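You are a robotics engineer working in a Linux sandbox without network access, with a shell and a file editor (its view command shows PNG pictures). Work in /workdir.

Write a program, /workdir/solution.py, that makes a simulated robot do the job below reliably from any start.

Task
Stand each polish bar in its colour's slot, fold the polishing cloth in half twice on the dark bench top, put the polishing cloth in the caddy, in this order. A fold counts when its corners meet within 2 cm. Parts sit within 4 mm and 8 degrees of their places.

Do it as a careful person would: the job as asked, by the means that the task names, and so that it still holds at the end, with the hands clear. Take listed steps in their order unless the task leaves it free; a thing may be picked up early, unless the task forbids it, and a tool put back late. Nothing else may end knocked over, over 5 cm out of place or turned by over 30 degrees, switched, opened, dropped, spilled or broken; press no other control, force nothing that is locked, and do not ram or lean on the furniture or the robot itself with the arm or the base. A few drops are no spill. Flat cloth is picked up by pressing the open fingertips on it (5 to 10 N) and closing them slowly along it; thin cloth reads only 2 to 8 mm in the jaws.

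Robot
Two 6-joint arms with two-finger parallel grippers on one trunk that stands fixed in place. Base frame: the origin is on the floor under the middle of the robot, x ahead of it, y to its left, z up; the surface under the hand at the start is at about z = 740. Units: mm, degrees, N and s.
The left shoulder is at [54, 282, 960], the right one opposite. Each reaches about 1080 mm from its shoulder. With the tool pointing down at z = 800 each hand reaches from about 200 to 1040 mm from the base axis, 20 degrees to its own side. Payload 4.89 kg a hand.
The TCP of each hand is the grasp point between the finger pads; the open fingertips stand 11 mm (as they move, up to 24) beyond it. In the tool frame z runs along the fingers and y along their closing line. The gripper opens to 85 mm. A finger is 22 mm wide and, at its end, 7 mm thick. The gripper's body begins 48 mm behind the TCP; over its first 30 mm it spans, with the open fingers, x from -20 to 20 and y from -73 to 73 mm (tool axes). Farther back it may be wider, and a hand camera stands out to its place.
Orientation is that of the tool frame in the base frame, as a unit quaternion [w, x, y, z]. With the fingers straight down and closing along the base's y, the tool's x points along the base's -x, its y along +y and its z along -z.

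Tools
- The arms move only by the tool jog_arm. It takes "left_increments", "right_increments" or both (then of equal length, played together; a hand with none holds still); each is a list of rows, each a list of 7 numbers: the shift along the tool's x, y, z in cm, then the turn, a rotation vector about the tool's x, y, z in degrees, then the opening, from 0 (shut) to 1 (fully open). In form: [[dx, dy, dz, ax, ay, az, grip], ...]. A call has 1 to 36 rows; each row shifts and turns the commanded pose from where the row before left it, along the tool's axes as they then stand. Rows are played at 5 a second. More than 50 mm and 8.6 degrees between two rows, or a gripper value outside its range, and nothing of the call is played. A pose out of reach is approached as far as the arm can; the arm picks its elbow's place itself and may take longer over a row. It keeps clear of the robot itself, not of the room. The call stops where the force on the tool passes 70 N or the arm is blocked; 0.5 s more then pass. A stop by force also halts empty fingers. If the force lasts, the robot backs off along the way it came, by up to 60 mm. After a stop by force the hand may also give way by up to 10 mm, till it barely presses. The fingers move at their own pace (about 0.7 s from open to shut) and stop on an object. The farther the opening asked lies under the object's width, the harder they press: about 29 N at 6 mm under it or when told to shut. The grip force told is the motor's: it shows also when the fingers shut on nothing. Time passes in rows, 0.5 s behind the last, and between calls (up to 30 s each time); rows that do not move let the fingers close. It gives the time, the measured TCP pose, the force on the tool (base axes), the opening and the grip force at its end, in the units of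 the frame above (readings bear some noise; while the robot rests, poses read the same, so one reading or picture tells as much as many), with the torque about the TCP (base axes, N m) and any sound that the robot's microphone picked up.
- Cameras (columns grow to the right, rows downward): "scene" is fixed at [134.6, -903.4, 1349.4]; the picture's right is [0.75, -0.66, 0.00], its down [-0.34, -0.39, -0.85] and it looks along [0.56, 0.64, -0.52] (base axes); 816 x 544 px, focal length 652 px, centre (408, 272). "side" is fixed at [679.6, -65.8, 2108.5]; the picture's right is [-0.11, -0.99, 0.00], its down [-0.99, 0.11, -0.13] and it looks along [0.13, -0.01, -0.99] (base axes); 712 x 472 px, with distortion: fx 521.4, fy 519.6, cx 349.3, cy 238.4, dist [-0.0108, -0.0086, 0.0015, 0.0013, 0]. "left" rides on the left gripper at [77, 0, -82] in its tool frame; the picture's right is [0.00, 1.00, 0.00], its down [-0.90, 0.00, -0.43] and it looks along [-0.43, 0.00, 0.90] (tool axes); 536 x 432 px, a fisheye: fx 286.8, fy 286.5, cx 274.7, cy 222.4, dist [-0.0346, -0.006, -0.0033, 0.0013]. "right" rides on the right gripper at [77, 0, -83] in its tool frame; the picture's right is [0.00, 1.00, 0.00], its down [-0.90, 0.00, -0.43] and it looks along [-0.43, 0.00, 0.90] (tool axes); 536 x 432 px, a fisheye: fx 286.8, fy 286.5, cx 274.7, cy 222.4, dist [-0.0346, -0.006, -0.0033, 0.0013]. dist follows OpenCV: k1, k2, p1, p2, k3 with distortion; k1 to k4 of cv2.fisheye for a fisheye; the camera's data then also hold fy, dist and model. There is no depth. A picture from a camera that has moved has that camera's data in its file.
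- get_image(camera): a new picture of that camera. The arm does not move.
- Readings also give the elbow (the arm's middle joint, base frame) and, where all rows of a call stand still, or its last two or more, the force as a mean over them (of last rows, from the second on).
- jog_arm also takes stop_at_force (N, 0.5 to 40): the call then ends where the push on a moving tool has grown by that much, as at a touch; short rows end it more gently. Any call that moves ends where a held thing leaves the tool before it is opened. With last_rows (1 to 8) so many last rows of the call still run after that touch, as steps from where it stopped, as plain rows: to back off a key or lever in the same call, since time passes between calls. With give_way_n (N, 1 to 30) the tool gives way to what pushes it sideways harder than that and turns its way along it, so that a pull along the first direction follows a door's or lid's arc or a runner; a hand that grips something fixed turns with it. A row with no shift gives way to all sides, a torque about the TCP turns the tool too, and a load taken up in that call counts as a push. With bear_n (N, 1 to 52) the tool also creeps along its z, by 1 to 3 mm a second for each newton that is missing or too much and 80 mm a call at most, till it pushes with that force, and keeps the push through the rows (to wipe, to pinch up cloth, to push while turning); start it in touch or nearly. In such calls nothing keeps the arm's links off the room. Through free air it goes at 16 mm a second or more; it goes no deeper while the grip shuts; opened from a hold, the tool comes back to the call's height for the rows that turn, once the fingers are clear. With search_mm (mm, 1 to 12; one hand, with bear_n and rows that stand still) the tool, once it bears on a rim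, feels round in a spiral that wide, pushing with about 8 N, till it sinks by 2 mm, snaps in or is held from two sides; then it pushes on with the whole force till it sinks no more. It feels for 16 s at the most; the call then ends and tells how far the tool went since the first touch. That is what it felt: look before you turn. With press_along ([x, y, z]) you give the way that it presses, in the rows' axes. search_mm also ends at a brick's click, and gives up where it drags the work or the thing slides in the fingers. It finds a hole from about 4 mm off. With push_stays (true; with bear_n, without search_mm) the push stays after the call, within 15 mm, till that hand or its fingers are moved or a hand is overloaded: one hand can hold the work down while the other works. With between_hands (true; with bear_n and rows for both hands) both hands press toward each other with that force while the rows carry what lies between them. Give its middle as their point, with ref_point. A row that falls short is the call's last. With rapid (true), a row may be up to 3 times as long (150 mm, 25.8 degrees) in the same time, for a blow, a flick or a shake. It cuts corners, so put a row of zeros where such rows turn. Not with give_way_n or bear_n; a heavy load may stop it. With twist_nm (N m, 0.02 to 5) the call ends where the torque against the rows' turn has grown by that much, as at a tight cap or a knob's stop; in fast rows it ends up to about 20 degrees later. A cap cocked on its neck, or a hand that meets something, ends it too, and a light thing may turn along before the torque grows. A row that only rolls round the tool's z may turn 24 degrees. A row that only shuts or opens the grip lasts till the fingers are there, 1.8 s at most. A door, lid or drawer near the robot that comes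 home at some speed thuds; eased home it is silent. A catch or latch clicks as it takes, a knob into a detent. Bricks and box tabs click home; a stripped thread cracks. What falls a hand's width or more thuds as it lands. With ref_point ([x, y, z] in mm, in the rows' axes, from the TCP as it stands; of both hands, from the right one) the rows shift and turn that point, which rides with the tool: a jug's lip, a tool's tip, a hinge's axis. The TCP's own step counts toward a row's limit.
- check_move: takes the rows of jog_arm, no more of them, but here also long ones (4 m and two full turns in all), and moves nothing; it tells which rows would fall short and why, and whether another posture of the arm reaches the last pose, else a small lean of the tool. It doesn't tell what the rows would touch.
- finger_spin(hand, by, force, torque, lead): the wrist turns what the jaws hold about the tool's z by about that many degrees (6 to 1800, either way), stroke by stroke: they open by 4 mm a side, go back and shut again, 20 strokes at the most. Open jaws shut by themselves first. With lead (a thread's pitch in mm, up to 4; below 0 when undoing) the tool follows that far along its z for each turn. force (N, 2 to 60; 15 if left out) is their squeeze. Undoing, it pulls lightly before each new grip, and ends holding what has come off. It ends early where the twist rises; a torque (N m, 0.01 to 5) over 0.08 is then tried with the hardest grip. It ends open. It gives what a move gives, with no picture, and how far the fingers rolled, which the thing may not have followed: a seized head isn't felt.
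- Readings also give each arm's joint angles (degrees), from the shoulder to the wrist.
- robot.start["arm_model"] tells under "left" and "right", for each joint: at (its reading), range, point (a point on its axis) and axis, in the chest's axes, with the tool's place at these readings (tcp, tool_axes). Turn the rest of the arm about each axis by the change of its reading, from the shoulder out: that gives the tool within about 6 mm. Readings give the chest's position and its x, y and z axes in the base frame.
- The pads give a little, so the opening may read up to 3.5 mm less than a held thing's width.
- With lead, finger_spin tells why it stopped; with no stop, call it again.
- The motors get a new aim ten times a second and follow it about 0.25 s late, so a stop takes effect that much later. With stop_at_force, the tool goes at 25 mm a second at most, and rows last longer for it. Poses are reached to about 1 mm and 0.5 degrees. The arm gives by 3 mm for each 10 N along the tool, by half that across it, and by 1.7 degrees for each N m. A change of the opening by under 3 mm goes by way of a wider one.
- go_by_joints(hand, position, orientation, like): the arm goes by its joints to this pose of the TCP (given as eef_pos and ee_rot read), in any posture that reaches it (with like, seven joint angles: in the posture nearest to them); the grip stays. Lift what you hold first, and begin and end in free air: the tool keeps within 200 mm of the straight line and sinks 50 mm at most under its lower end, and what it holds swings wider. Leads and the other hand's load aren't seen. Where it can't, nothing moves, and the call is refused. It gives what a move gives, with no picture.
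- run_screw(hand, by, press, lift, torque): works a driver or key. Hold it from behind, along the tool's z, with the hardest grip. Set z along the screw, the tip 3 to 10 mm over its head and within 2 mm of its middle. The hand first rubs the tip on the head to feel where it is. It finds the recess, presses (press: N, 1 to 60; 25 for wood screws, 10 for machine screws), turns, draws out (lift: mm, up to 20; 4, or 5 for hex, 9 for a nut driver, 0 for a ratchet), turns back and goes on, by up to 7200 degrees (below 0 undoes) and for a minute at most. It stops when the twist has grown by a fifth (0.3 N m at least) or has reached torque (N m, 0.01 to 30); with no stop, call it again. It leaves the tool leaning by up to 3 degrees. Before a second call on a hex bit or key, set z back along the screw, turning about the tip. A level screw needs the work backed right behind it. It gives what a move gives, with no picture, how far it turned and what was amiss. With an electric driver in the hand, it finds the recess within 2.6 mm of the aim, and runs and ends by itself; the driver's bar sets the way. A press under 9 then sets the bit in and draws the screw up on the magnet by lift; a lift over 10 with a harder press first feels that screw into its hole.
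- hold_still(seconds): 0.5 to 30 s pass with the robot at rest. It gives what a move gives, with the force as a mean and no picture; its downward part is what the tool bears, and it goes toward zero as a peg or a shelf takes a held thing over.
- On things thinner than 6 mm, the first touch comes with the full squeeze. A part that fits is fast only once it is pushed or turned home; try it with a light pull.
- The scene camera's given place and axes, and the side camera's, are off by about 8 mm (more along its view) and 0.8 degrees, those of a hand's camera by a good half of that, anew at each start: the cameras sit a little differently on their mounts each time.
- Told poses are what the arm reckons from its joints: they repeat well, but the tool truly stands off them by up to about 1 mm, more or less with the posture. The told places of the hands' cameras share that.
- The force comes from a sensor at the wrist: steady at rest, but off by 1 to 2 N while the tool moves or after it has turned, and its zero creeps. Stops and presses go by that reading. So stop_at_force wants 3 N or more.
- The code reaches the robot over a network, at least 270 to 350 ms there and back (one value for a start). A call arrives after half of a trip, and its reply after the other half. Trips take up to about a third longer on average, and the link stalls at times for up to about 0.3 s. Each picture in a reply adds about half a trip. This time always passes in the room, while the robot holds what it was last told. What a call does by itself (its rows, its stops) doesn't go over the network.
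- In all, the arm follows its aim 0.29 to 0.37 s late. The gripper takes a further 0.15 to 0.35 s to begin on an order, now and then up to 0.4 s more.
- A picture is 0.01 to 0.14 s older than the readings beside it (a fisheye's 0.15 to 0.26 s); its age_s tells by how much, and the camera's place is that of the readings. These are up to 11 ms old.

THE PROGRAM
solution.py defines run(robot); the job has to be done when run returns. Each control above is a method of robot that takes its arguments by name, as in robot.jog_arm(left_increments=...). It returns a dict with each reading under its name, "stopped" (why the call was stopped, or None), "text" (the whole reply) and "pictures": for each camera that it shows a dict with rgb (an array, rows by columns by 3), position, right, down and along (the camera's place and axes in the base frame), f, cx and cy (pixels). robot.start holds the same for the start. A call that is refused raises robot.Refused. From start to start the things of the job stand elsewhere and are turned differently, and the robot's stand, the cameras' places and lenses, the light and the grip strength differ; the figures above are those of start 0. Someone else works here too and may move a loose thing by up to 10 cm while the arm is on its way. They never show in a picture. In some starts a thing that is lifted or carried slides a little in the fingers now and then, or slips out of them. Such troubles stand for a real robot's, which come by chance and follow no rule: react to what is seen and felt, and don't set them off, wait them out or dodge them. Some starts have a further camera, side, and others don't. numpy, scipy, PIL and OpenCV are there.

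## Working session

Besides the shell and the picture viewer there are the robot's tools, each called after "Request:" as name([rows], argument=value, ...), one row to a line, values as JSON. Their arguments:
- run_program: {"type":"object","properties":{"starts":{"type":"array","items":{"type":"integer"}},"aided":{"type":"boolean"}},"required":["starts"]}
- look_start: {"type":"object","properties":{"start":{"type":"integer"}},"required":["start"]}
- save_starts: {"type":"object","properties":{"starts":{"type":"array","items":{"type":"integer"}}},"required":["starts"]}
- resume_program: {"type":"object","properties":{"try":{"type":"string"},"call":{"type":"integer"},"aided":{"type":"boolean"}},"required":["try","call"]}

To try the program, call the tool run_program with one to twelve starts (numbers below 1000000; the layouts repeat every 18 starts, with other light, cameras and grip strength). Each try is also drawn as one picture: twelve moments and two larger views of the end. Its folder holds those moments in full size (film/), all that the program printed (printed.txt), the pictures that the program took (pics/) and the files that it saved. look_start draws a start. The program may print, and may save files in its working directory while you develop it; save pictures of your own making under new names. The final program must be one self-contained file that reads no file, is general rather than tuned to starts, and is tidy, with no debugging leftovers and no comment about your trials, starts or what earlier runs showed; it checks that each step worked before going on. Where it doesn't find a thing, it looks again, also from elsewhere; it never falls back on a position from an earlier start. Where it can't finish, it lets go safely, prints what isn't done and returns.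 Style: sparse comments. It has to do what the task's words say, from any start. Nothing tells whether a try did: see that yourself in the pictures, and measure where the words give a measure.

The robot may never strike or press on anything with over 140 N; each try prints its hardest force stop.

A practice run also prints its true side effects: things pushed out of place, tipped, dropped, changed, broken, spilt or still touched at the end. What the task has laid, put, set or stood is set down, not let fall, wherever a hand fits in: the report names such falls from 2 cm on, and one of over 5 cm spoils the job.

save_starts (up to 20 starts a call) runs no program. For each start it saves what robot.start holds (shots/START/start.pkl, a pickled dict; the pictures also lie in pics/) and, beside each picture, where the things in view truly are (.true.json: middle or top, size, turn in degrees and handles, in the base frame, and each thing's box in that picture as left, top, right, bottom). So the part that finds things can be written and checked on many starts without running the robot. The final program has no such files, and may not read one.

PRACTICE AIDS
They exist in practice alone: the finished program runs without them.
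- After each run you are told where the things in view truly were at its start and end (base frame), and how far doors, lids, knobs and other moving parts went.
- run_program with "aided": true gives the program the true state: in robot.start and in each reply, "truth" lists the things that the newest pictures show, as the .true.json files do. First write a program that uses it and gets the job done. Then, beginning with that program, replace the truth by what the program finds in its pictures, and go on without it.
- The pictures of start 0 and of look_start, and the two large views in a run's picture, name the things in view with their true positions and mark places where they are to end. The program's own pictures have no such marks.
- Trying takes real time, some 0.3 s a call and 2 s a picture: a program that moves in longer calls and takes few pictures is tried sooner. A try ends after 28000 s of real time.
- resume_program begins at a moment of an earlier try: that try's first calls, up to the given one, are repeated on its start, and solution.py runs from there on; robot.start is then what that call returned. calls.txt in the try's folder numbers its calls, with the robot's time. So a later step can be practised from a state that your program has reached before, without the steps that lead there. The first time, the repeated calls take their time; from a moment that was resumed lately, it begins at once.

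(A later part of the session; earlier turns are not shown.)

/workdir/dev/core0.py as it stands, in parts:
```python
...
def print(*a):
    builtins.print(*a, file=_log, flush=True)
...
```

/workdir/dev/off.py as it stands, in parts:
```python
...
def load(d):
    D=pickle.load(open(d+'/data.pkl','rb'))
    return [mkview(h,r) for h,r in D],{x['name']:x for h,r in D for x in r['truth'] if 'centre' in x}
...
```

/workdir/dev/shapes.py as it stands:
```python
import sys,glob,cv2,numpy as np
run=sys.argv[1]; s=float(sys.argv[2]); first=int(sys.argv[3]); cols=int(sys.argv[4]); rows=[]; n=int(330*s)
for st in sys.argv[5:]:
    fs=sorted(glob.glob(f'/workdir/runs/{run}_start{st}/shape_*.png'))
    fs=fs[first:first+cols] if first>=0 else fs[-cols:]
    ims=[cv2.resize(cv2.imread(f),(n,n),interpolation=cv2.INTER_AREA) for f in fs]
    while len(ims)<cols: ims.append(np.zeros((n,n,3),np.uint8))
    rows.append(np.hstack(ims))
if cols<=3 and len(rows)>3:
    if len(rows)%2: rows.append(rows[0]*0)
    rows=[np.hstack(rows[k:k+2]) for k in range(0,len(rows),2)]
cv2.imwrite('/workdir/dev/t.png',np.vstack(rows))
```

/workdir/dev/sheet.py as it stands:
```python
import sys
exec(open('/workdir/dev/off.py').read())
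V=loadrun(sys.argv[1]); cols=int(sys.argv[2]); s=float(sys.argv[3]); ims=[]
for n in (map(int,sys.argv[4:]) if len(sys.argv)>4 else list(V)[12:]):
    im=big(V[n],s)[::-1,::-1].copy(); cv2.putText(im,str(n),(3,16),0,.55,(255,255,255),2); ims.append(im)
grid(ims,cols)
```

```bash
cd /workdir; cat runs/015_start12/log.txt | cut -c1-240 | head -130; cat dev/off.py
```

```text
[1] look left [([[638,-120,742],[934,-117,751],[936,203,751],[651,210,749]],0.97,752.0)]
   # begin [[638.0, -120.0, 742.0], [934.0, -117.0, 751.0], [936.0, 203.0, 751.0], [651.0, 210.0, 749.0]] 01:296 02:440 03:330 12:320 13:432 23:285
[2] t=425/4 l n=10 p=[689.8,187.6,824.7] F=[0.8,1.6,0.0] w=0.0 gf=19.2  
[2] t=425/4 r n=10 p=[677.9,-97.5,824.4] F=[0.0,-0.3,0.4] w=0.0 gf=18.1  
[3] t=426/5 l n=3 p=[689.8,186.8,781.6] F=[0.9,1.9,0.0] w=0.0 gf=18.8  
[3] t=426/5 r n=3 p=[677.5,-98.5,782.2] F=[-0.1,-0.4,0.4] w=0.0 gf=17.1  
[4] t=428/8 l n=4 p=[689.6,187.9,765.5] F=[0.5,1.2,0.7] w=0.0 gf=19.1  
[4] t=428/8 r n=4 p=[677.6,-98.5,765.1] F=[0.1,-0.4,2.5] w=0.0 gf=17.7  
   # press {'left': np.float64(739.71), 'right': np.float64(740.13)}
[5] t=431/16 l n=9 p=[615.2,188.4,765.2] F=[3.2,1.5,4.4] w=0.0 gf=18.5  
[5] t=431/16 r n=9 p=[613.0,-97.7,765.2] F=[2.4,-0.1,5.3] w=0.0 gf=17.7  
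[6] t=433/20 l n=4 p=[613.0,188.9,831.8] F=[0.4,2.0,-0.9] w=0.0 gf=18.9  
[6] t=433/20 r n=4 p=[612.2,-96.7,832.8] F=[0.1,-0.2,0.2] w=0.0 gf=17.7  
[7] look left [([[575,-120,736],[870,-110,751],[862,215,750],[576,209,730]],0.98,751.0)]
   # towed [[575.0, -120.0, 736.0], [870.0, -110.0, 751.0], [862.0, 215.0, 750.0], [576.0, 209.0, 730.0]] 01:296 02:441 03:329 12:325 13:434 23:287
[8] t=438/25 l n=17 p=[525.7,189.1,806.7] F=[0.7,1.6,2.3] w=70.4 gf=0.1  
[8] t=438/25 r n=17 p=[525.7,-99.7,805.9] F=[-3.0,0.2,-0.8] w=70.0 gf=0.1  
[9] t=439/27 l n=3 p=[531.2,189.4,752.1] F=[0.4,1.6,2.2] w=70.4 gf=0.0  
[9] t=439/27 r n=3 p=[531.0,-100.1,752.9] F=[-3.1,0.2,-1.0] w=70.0 gf=0.1  
[10] t=441/28 l n=5 p=[581.8,188.6,753.2] F=[0.0,1.6,1.3] w=70.4 gf=0.1  
[10] t=441/28 r n=5 p=[582.2,-100.4,752.4] F=[-3.7,0.4,-1.0] w=70.0 gf=0.0  
[11] look left [([[575,-120,736],[870,-110,751],[862,215,750],[576,209,730]],0.98,751.0)]
[12] look right [([[575,-120,736],[870,-110,751],[862,215,750],[576,209,730]],0.98,751.0)]
[13] t=444/35 l n=6 p=[575.2,189.4,754.9] F=[0.7,1.2,1.4] w=2.8 gf=2.9  
[13] t=444/35 r n=6 p=[574.7,-99.3,756.7] F=[-2.6,0.2,-1.8] w=1.6 gf=24.0  
[14] look left [([[576,-118,756],[870,-111,751],[862,215,751],[580,205,752]],0.98,756.0)]
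   # INTOOL left 3 [15.6, -0.6, 5.6] 2 [25.8, 117.2, 261.8] w 2.80
[15] look right [([[576,-118,756],[870,-111,751],[862,215,751],[580,205,752]],0.98,756.0)]
   # INTOOL right 0 [18.7, 0.1, 1.5] 1 [11.4, -121.4, 269.3] w 1.60
[16] t=451/75 l n=25 p=[843.9,196.6,773.3] F=[-2.1,-2.1,0.3] w=2.8 gf=3.3  
[16] t=451/75 r n=25 p=[848.0,-93.4,774.2] F=[-0.2,-0.2,2.9] w=1.6 gf=23.9  
[17] look left [([[848,-112,771],[870,-110,751],[865,216,749],[841,212,767]],0.51,774.0)]
   # INTOOL left 3 [15.6, -0.7, 6.4] 2 [20.1, 27.8, 15.3] w 2.80
[18] look right [([[848,-112,771],[870,-110,751],[865,215,749],[841,212,767]],0.51,774.0)]
   # INTOOL right 0 [18.8, -0.2, 1.3] 1 [19.0, -25.6, 16.8] w 1.60
   # held [[848.0, -112.0, 771.0], [870.0, -110.0, 751.0], [865.0, 215.0, 749.0], [841.0, 212.0, 767.0]] [-90.4, 1.9, -19.4] [91.4, 5.9, 10.9]
[19] t=456/96 l n=5 p=[844.0,196.4,776.5] F=[-1.7,-1.9,-0.7] w=36.4 gf=0.0  
[19] t=456/96 r n=5 p=[848.1,-93.5,777.3] F=[0.5,-0.3,1.8] w=36.4 gf=0.1  
[20] look left [([[864,-107,766],[870,-110,751],[865,214,750],[850,212,762]],0.51,766.0)]
   # opened [[864.0, -107.0, 766.0], [870.0, -110.0, 751.0], [865.0, 214.0, 750.0], [850.0, 212.0, 762.0]] 01:16 02:321 03:319 12:324 13:323 23:19
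[21] t=459/106 l n=7 p=[866.5,197.3,833.4] F=[-1.8,-1.8,0.0] w=36.4 gf=0.1  
[21] t=459/106 r n=7 p=[872.9,-93.6,847.4] F=[0.6,-0.1,2.3] w=36.4 gf=0.0  
[22] t=464/113 l n=20 p=[870.5,182.1,1003.3] F=[2.4,4.9,-2.8] w=84.8 gf=0.1  
[22] t=464/113 r n=20 p=[868.8,-78.3,1004.4] F=[-0.5,-0.4,-1.4] w=85.2 gf=0.0  
[23] look left [([[872,-110,746],[872,-112,744],[865,216,748],[855,214,751]],0.51,752.0)]
[24] look right [([[872,-110,746],[872,-112,744],[865,216,748],[855,214,751]],0.51,752.0)]
[25] t=467/119 l n=6 p=[731.5,182.1,1004.7] F=[3.2,4.8,-2.4] w=84.8 gf=0.0  
[25] t=467/119 r n=6 p=[731.1,-77.3,1003.7] F=[0.0,-0.1,-1.2] w=85.2 gf=0.0  
[26] look left [([[872,-110,746],[872,-112,744],[865,216,748],[855,214,751]],0.51,752.0)]
[27] look right [([[872,-110,746],[872,-112,744],[865,216,748],[855,214,751]],0.51,752.0)]
   # shape f1 49.45 366.1884 0.51 [727, -115]h4f2.3 [871, -112]h4f2.6 [862, 214]h9f3.5 [724, 221]h12f4.9
   # FOLD1 27 [[872.0, -110.0, 746.0], [872.0, -112.0, 744.0], [865.0, 216.0, 748.0], [855.0, 214.0, 751.0]] 01:3 02:326 03:324 12:328 13:327 23:11
[28] t=473/130 l n=16 p=[791.5,184.5,825.0] F=[2.5,4.7,-2.2] w=0.0 gf=19.2  
[28] t=473/130 r n=16 p=[796.8,-76.2,824.0] F=[0.3,0.2,2.2] w=0.0 gf=19.4  
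[29] t=475/133 l n=3 p=[791.0,184.9,782.0] F=[2.5,5.1,-2.1] w=0.0 gf=19.6  
[29] t=475/133 r n=3 p=[797.7,-75.8,780.9] F=[-0.1,0.1,2.2] w=0.0 gf=19.2  
[30] t=476/138 l n=4 p=[790.1,184.4,765.9] F=[2.5,4.9,-0.3] w=0.0 gf=19.2  
[30] t=476/138 r n=4 p=[797.6,-75.7,766.0] F=[-0.1,0.2,2.8] w=0.0 gf=19.9  
   # press {'left': np.float64(740.04), 'right': np.float64(739.68)}
[31] t=484/178 l n=33 p=[876.1,41.6,765.6] F=[-0.3,0.9,6.3] w=0.0 gf=19.8  
[31] t=484/178 r n=33 p=[613.9,39.2,765.5] F=[2.3,-0.9,4.9] w=0.0 gf=19.4  
[32] t=486/184 l n=4 p=[873.1,39.9,832.0] F=[-1.3,-1.0,0.1] w=0.0 gf=19.4  
[32] t=486/184 r n=4 p=[613.6,40.6,831.4] F=[0.1,-0.2,-1.7] w=0.0 gf=19.5  
[33] look left [([[579,-35,742],[578,-35,741],[906,-33,748],[904,-24,751]],0.51,751.0)]
   # turned [[579.0, -35.0, 742.0], [578.0, -35.0, 741.0], [906.0, -33.0, 748.0], [904.0, -24.0, 751.0]] 01:1 02:327 03:325 12:328 13:326 23:10
[34] t=492/191 l n=23 p=[561.3,480.4,999.6] F=[2.9,4.5,-2.5] w=0.0 gf=19.2  
[34] t=492/191 r n=23 p=[525.3,24.8,806.6] F=[-3.2,1.0,-0.7] w=70.4 gf=0.0  
[35] t=494/193 r n=3 p=[531.2,25.1,752.4] F=[-3.2,0.4,-0.3] w=70.4 gf=0.0  
[36] t=496/196 r n=5 p=[582.3,25.0,753.0] F=[-3.9,0.4,-0.9] w=70.4 gf=0.0  
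[37] look right [([[579,-35,742],[578,-35,741],[906,-33,748],[904,-24,751]],0.51,751.0)]
[38] t=498/203 r n=6 p=[574.5,25.3,756.0] F=[-2.6,0.4,-1.0] w=2.4 gf=24.0  
[39] look right [([[578,-32,754],[579,-35,750],[906,-33,748],[904,-24,751]],0.51,761.0)]
   # INTOOL right 0 [57.3, 0.6, 3.8] 1 [60.3, 3.8, 6.4] w 2.40
[40] t=506/242 r n=31 p=[887.1,17.5,776.3] F=[-1.0,0.2,3.0] w=2.4 gf=23.5  
[41] look right [([[907,-29,767],[906,-32,767],[910,-33,746],[909,-24,748]],0.25,786.0)]
   # INTOOL right 3 [48.7, -17.6, 17.8] 0 [48.5, -16.9, -2.0] w 2.40
   # held [[907.0, -29.0, 767.0], [906.0, -32.0, 767.0], [910.0, -33.0, 746.0], [909.0, -24.0, 748.0]] [92.8, 14.9, -4.4]
[42] t=510/256 r n=5 p=[886.4,17.3,779.9] F=[0.1,0.2,1.0] w=35.6 gf=0.1  
[43] look right [([[912,-33,762],[910,-35,762],[910,-33,746],[909,-24,747]],0.25,769.0)]
   # opened [[912.0, -33.0, 762.0], [910.0, -35.0, 762.0], [910.0, -33.0, 746.0], [909.0, -24.0, 747.0]] 01:3 02:16 03:18 12:16 13:19 23:9
[44] t=513/263 r n=7 p=[911.0,17.2,850.1] F=[-0.2,0.1,0.9] w=35.6 gf=0.1  
[45] t=517/267 l n=19 p=[898.2,160.5,1002.7] F=[2.6,5.5,-2.3] w=85.2 gf=0.1  
[45] t=517/267 r n=19 p=[894.7,-81.3,1003.7] F=[0.1,-0.8,-1.9] w=85.2 gf=0.1  
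[46] look left [([[913,-32,761],[911,-35,762],[910,-33,746],[909,-25,747]],0.25,762.0)]
[47] look right [([[913,-32,761],[911,-35,762],[910,-33,746],[909,-25,747]],0.25,762.0)]
[48] t=521/271 l n=6 p=[759.9,160.3,1004.4] F=[3.2,4.6,-2.8] w=85.2 gf=0.0  
[48] t=521/271 r n=6 p=[759.9,-80.5,1003.8] F=[-0.1,-0.5,-1.3] w=85.2 gf=0.0  
[49] look left [([[913,-32,761],[911,-35,762],[910,-33,746],[909,-25,747]],0.25,762.0)]
[50] look right [([[913,-32,761],[911,-35,762],[910,-33,746],[909,-25,747]],0.25,762.0)]
   # shape f2 25.07 219.25179 0.25 [751, 114]h10f2.7 [910, -34]h24f3.8 [750, -33]h12f4.2 [915, 101]h27f5.7
   # FOLD2 50 [[913.0, -32.0, 761.0], [911.0, -35.0, 762.0], [910.0, -33.0, 746.0], [909.0, -25.0, 747.0]] 01:4 02:15 03:16 12:16 13:18 23:8
[51] t=526/281 l n=16 p=[559.3,479.2,1001.7] F=[2.9,4.6,-2.6] w=85.2 gf=0.1  
[51] t=526/281 r n=16 p=[833.7,38.7,823.8] F=[-0.6,0.2,2.8] w=0.0 gf=19.8  
[52] t=528/283 r n=3 p=[834.8,39.0,782.0] F=[-0.7,-0.6,2.0] w=0.0 gf=19.2  
[53] t=530/288 r n=4 p=[834.9,39.6,766.9] F=[-0.4,0.1,5.3] w=0.0 gf=19.5  
   # press {'right': np.float64(740.49)}
[54] t=536/343 r n=28 p=[650.6,-1.3,766.6] F=[2.4,0.4,4.8] w=0.0 gf=19.3  
[55] t=538/350 r n=4 p=[648.0,0.1,830.9] F=[-0.2,-0.2,-1.2] w=0.0 gf=19.5  
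[56] look right [([[583,-82,761],[579,-80,762],[582,-80,740],[591,-79,747]],0.26,762.0)]
   # turned [[583.0, -82.0, 761.0], [579.0, -80.0, 762.0], [582.0, -80.0, 740.0], [591.0, -79.0, 747.0]] 01:5 02:21 03:16 12:22 13:19 23:11
[57] t=544/357 r n=23 p=[525.5,-20.5,806.5] F=[-3.5,0.4,-0.5] w=70.0 gf=0.1  
[58] t=546/358 r n=3 p=[531.1,-19.6,753.4] F=[-3.3,-0.1,-0.5] w=70.0 gf=0.1  
[59] t=548/360 r n=5 p=[581.7,-20.2,752.0] F=[-3.5,0.5,-1.5] w=70.0 gf=0.1  
[60] look right [([[583,-82,761],[579,-80,762],[582,-80,740],[591,-79,747]],0.26,762.0)]
[61] t=551/372 r n=6 p=[575.0,-19.7,756.4] F=[-3.2,0.6,-1.3] w=4.4 gf=23.8  
[62] look right [([[580,-84,759],[577,-81,761],[579,-79,742],[587,-77,746]],0.26,762.0)]
   # INTOOL right 3 [57.3, 4.2, 15.1] 2 [59.3, 11.2, 9.6] w 4.40
[63] t=559/409 r n=32 p=[895.5,-340.0,984.7] F=[-0.7,0.0,1.9] w=4.4 gf=23.8  
[64] look right [([[911,-403,978],[909,-401,983],[890,-399,975],[897,-398,968]],0.08,983.0)]
   # INTOOL right 3 [58.0, -1.6, 16.8] 2 [59.0, 5.4, 9.8] w 4.40
[65] t=565/438 r n=23 p=[753.1,-341.0,789.1] F=[-0.7,0.0,1.7] w=4.4 gf=23.5  
[66] look right [([[754,-405,784],[754,-401,789],[731,-388,770],[750,-396,771]],0.23,791.0)]
   # INTOOL right 2 [47.0, 27.3, 10.2] 3 [55.1, 9.1, 15.6] w 4.40
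[67] t=568/447 r n=5 p=[753.0,-340.6,792.1] F=[-1.6,0.1,1.1] w=36.0 gf=0.0  
[68] t=570/452 r n=6 p=[752.7,-340.5,912.0] F=[-1.8,0.1,0.5] w=36.0 gf=0.1  
[69] look right [([[736,-402,768],[735,-399,769],[723,-392,750],[740,-396,754]],0.24,785.0)]
   # CADDY 69 [[736.0, -402.0, 768.0], [735.0, -399.0, 769.0], [723.0, -392.0, 750.0], [740.0, -396.0, 754.0]] 01:3 02:24 03:16 12:24 13:16 23:18
import pickle,glob,sys,time,os
src=''.join(open(f).read() for f in sorted(glob.glob('/workdir/src/[a-z]_*.py')))
exec(compile(src,'src','exec'))
def mkview(h,r,width=85):
    p=r['pictures'][h] if 'pictures' in r else r
    F=np.column_stack([p['right'],p['down'],p['along']])
    M=np.array([[0,-.9031,-.4293],[1,0,0],[0,-.4293,.9031]])
    R=F@M.T
    return View(h,p,np.array(p['position'])-R@[77,0,-82.6],R,width,np.zeros(6))
def load(d):
    D=pickle.load(open(d+'/data.pkl','rb'))
    return [mkview(h,r) for h,r in D],{x['name']:x for h,r in D for x in r['truth'] if 'centre' in x}
def drawbox(im,v,c,R,size,col,s):
    P=box_points(*[(-a/2,a/2) for a in size])
    for i,j in itertools.combinations(range(8),2):
        if (P[i]!=P[j]).sum()==1:
            t=np.linspace(0,1,12)[:,None]
            uv=v.project(c+(P[i]*t+P[j]*(1-t))@R.T)
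            cv2.polylines(im,[np.round(((uv+.5)*s-.5)*8).astype(np.int32)],False,col,1,cv2.LINE_AA,3)
def big(v,s): return cv2.resize(v.rgb[:,:,::-1],None,fx=s,fy=s,interpolation=cv2.INTER_CUBIC)
def grid(ims,cols,out='/workdir/dev/t.png'):
    ims=list(ims)
    while len(ims)%cols: ims.append(np.zeros_like(ims[0]))
    cv2.imwrite(out,np.vstack([np.hstack(ims[k:k+cols]) for k in range(0,len(ims),cols)]))
def note(*a): pass
def loadrun(d):
    out={}
    with open(d+'/views.pkl','rb') as f:
        while True:
            try: r=pickle.load(f)
            except EOFError: break
            v=View(r['hand'],r['picture'],r['tcp'],r['axes'],r['width'],r['error']); v.error=r['error']
            v.truth={x['name']:x for x in r['truth'] or [] if 'centre' in x}; out[r['n']]=v
    return out
def tbox(v,name):
    t=v.truth['caddy' if name=='wood' else name+' polish bar']
    return make_caddy(t['centre'],t['yaw']+90) if name=='wood' else make_bar(name,t['centre'],turn((t['yaw']+90)*UP))
def dots(im,v,box,s,col):
    for p in v.project(box.world(np.array(box.edges)[:,0])):
        if abs(p).max()<3000: cv2.circle(im,tuple(np.round((p+.5)*s-.5).astype(int).tolist()),1,col,-1)
```

```bash
cd /workdir; python3 dev/shapes.py 013 0.6 0 8 0 1 2 3 4 5 6 7
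```

```text
(no output)
```

View /workdir/dev/t.png

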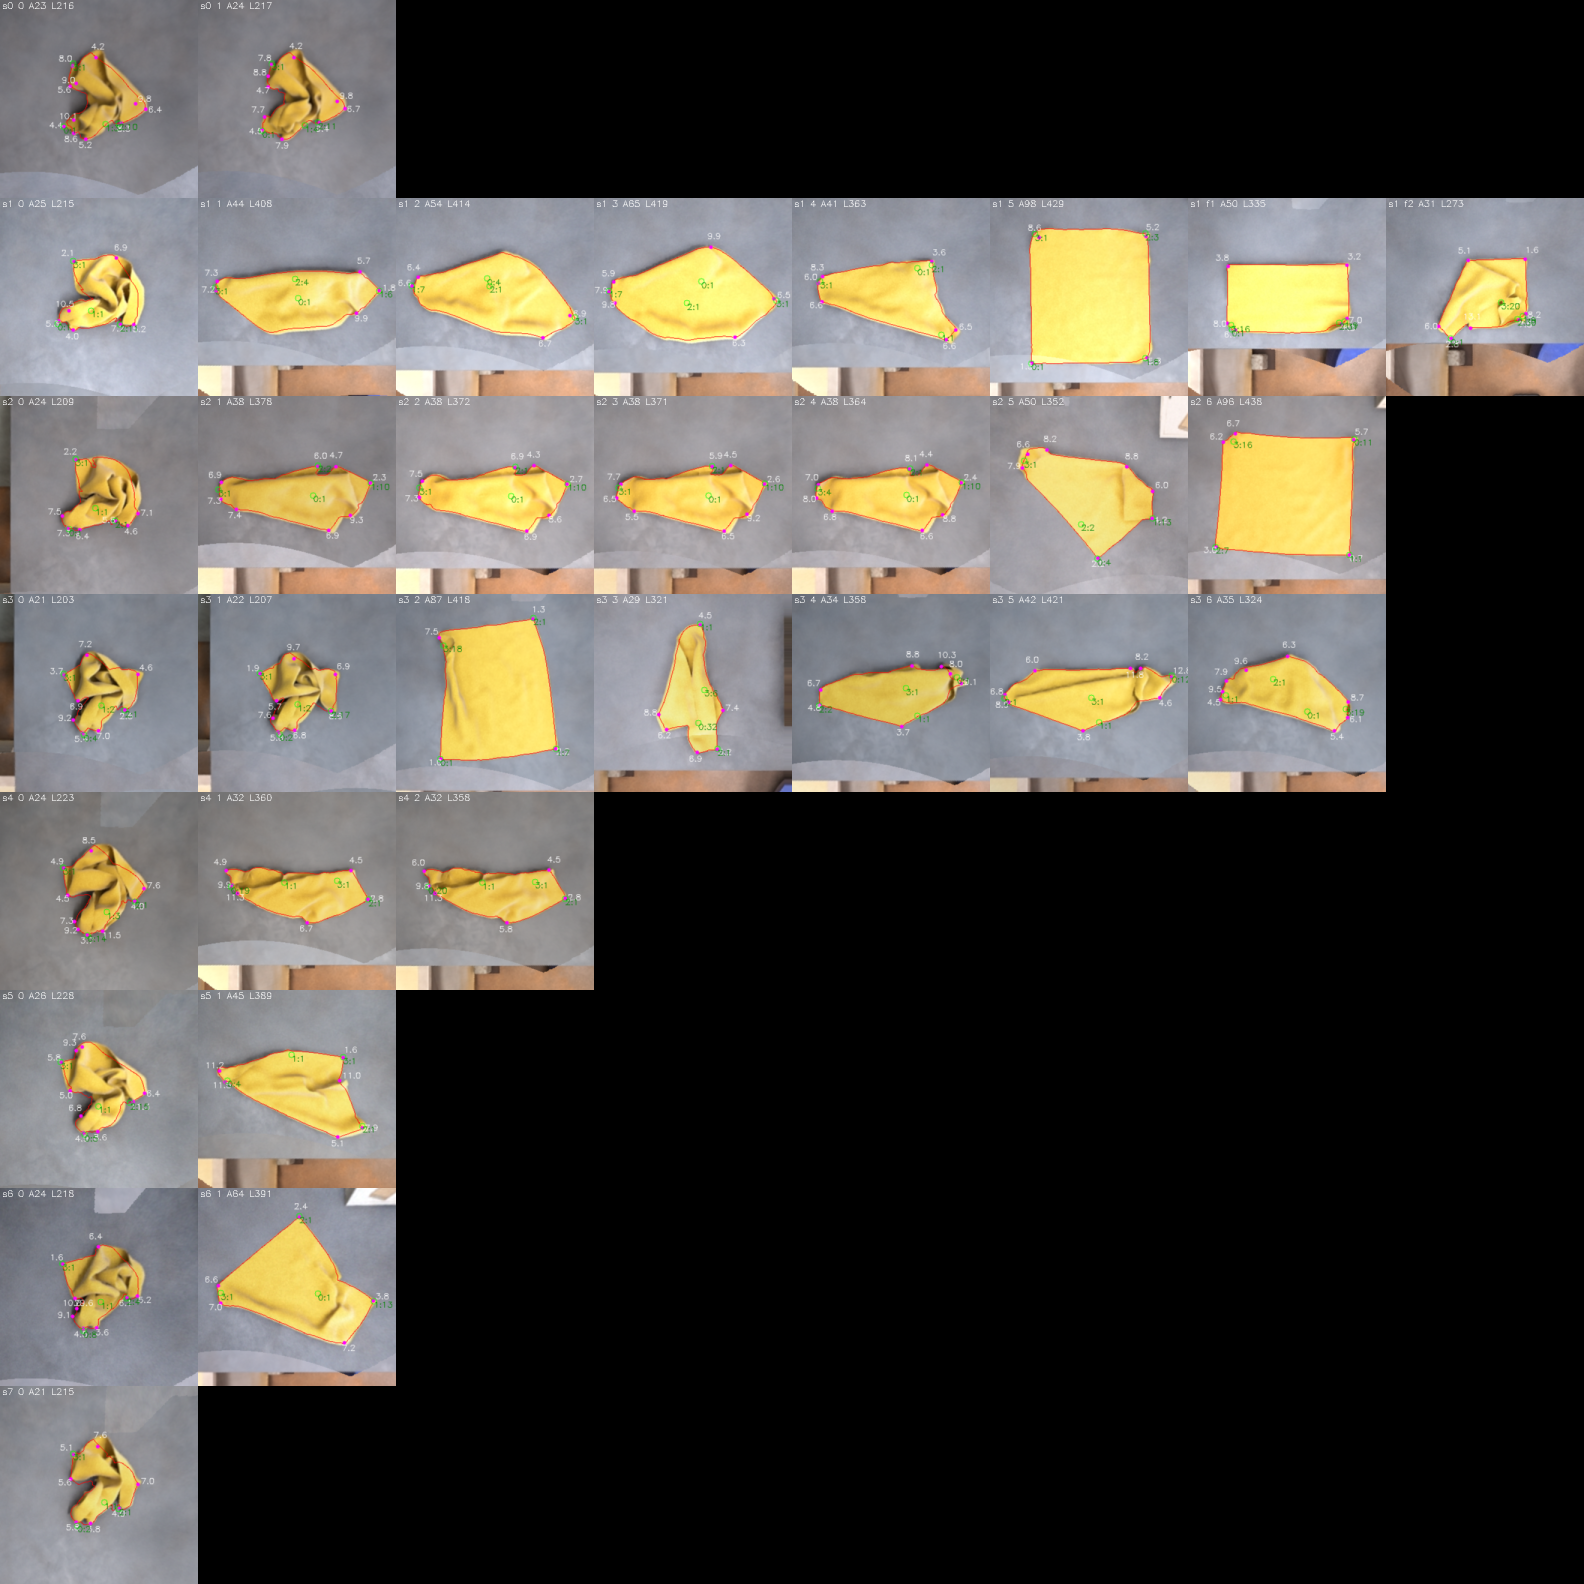

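```bash
cd /workdir; cp -r src src_v3; python3 - <<'E'
import json,glob
f=sorted(glob.glob('shots/*/pics/*scene*.true.json'))[0]
for t in json.load(open(f)) if isinstance(json.load(open(f)),list) else json.load(open(f)).get('things',[]):
    print(t)
E
python3 dev/sheet.py runs/015_start12 3 1 7 11 14 17 18 64
```

```text
{'name': 'black polish bar', 'centre': [759.0, -62.0, 777.0], 'size': [26.0, 36.0, 75.0], 'yaw': 61.0, 'tilt': 0, 'foot_top_z': [740.0, 815.0], 'box': [350, 210, 372, 253]}
{'name': 'brown polish bar', 'centre': [698.0, -32.0, 777.0], 'size': [26.0, 36.0, 75.0], 'yaw': 78.0, 'tilt': 0, 'foot_top_z': [740.0, 815.0], 'box': [311, 213, 337, 259]}
{'name': 'white polish bar', 'centre': [662.0, -262.0, 777.0], 'size': [26.0, 36.0, 75.0], 'yaw': -132.0, 'tilt': 0, 'foot_top_z': [740.0, 815.0], 'box': [377, 274, 402, 324]}
{'name': 'green polish bar', 'centre': [814.0, 388.0, 778.0], 'size': [26.0, 36.0, 75.0], 'yaw': 83.0, 'tilt': 2, 'foot_top_z': [740.0, 816.0], 'box': [250, 134, 271, 170]}
{'name': 'blue polish bar', 'centre': [822.0, -116.0, 777.0], 'size': [26.0, 36.0, 75.0], 'yaw': 146.0, 'tilt': 0, 'foot_top_z': [740.0, 815.0], 'box': [399, 209, 416, 255]}
{'name': 'red polish bar', 'centre': [780.0, 7.0, 777.0], 'size': [26.0, 36.0, 75.0], 'yaw': -92.0, 'tilt': 0, 'foot_top_z': [740.0, 815.0], 'box': [336, 193, 359, 237]}
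{'name': 'polishing cloth', 'centre': [879.0, 285.0, 761.0], 'corners': [[869.0, 163.0, 741.0], [1006.0, 304.0, 764.0], [983.0, 351.0, 741.0], [795.0, 328.0, 741.0]], 'top_z': 805.0, 'own_corners': [[825.0, 374.0, 741.0], [832.0, 270.0, 743.0], [834.0, 236.0, 750.0], [983.0, 351.0, 741.0]], 'lies_open': 0.25, 'box': [268, 143, 352, 192]}
{'name': 'dark bench top', 'top': [945.0, -40.0, 740.0], 'size': [1190.0, 690.0], 'yaw': -90.0}
{'name': 'caddy', 'top': [821.0, -370.0, 748.0], 'size': [208.0, 212.0], 'yaw': -90.0}
{'name': 'caddy', 'centre': [844.0, -370.0, 758.0], 'size': [224.0, 274.0, 36.0], 'yaw': -90.0, 'tilt': 0, 'foot_top_z': [740.0, 776.0], 'box': [411, 236, 633, 379]}
{'name': 'leaflet', 'centre': [1120.0, -308.0, 873.0], 'size': [420.0, 193.0, 265.0], 'yaw': -88.0, 'tilt': 0, 'foot_top_z': [740.0, 1005.0], 'box': [475, 71, 755, 304]}
```

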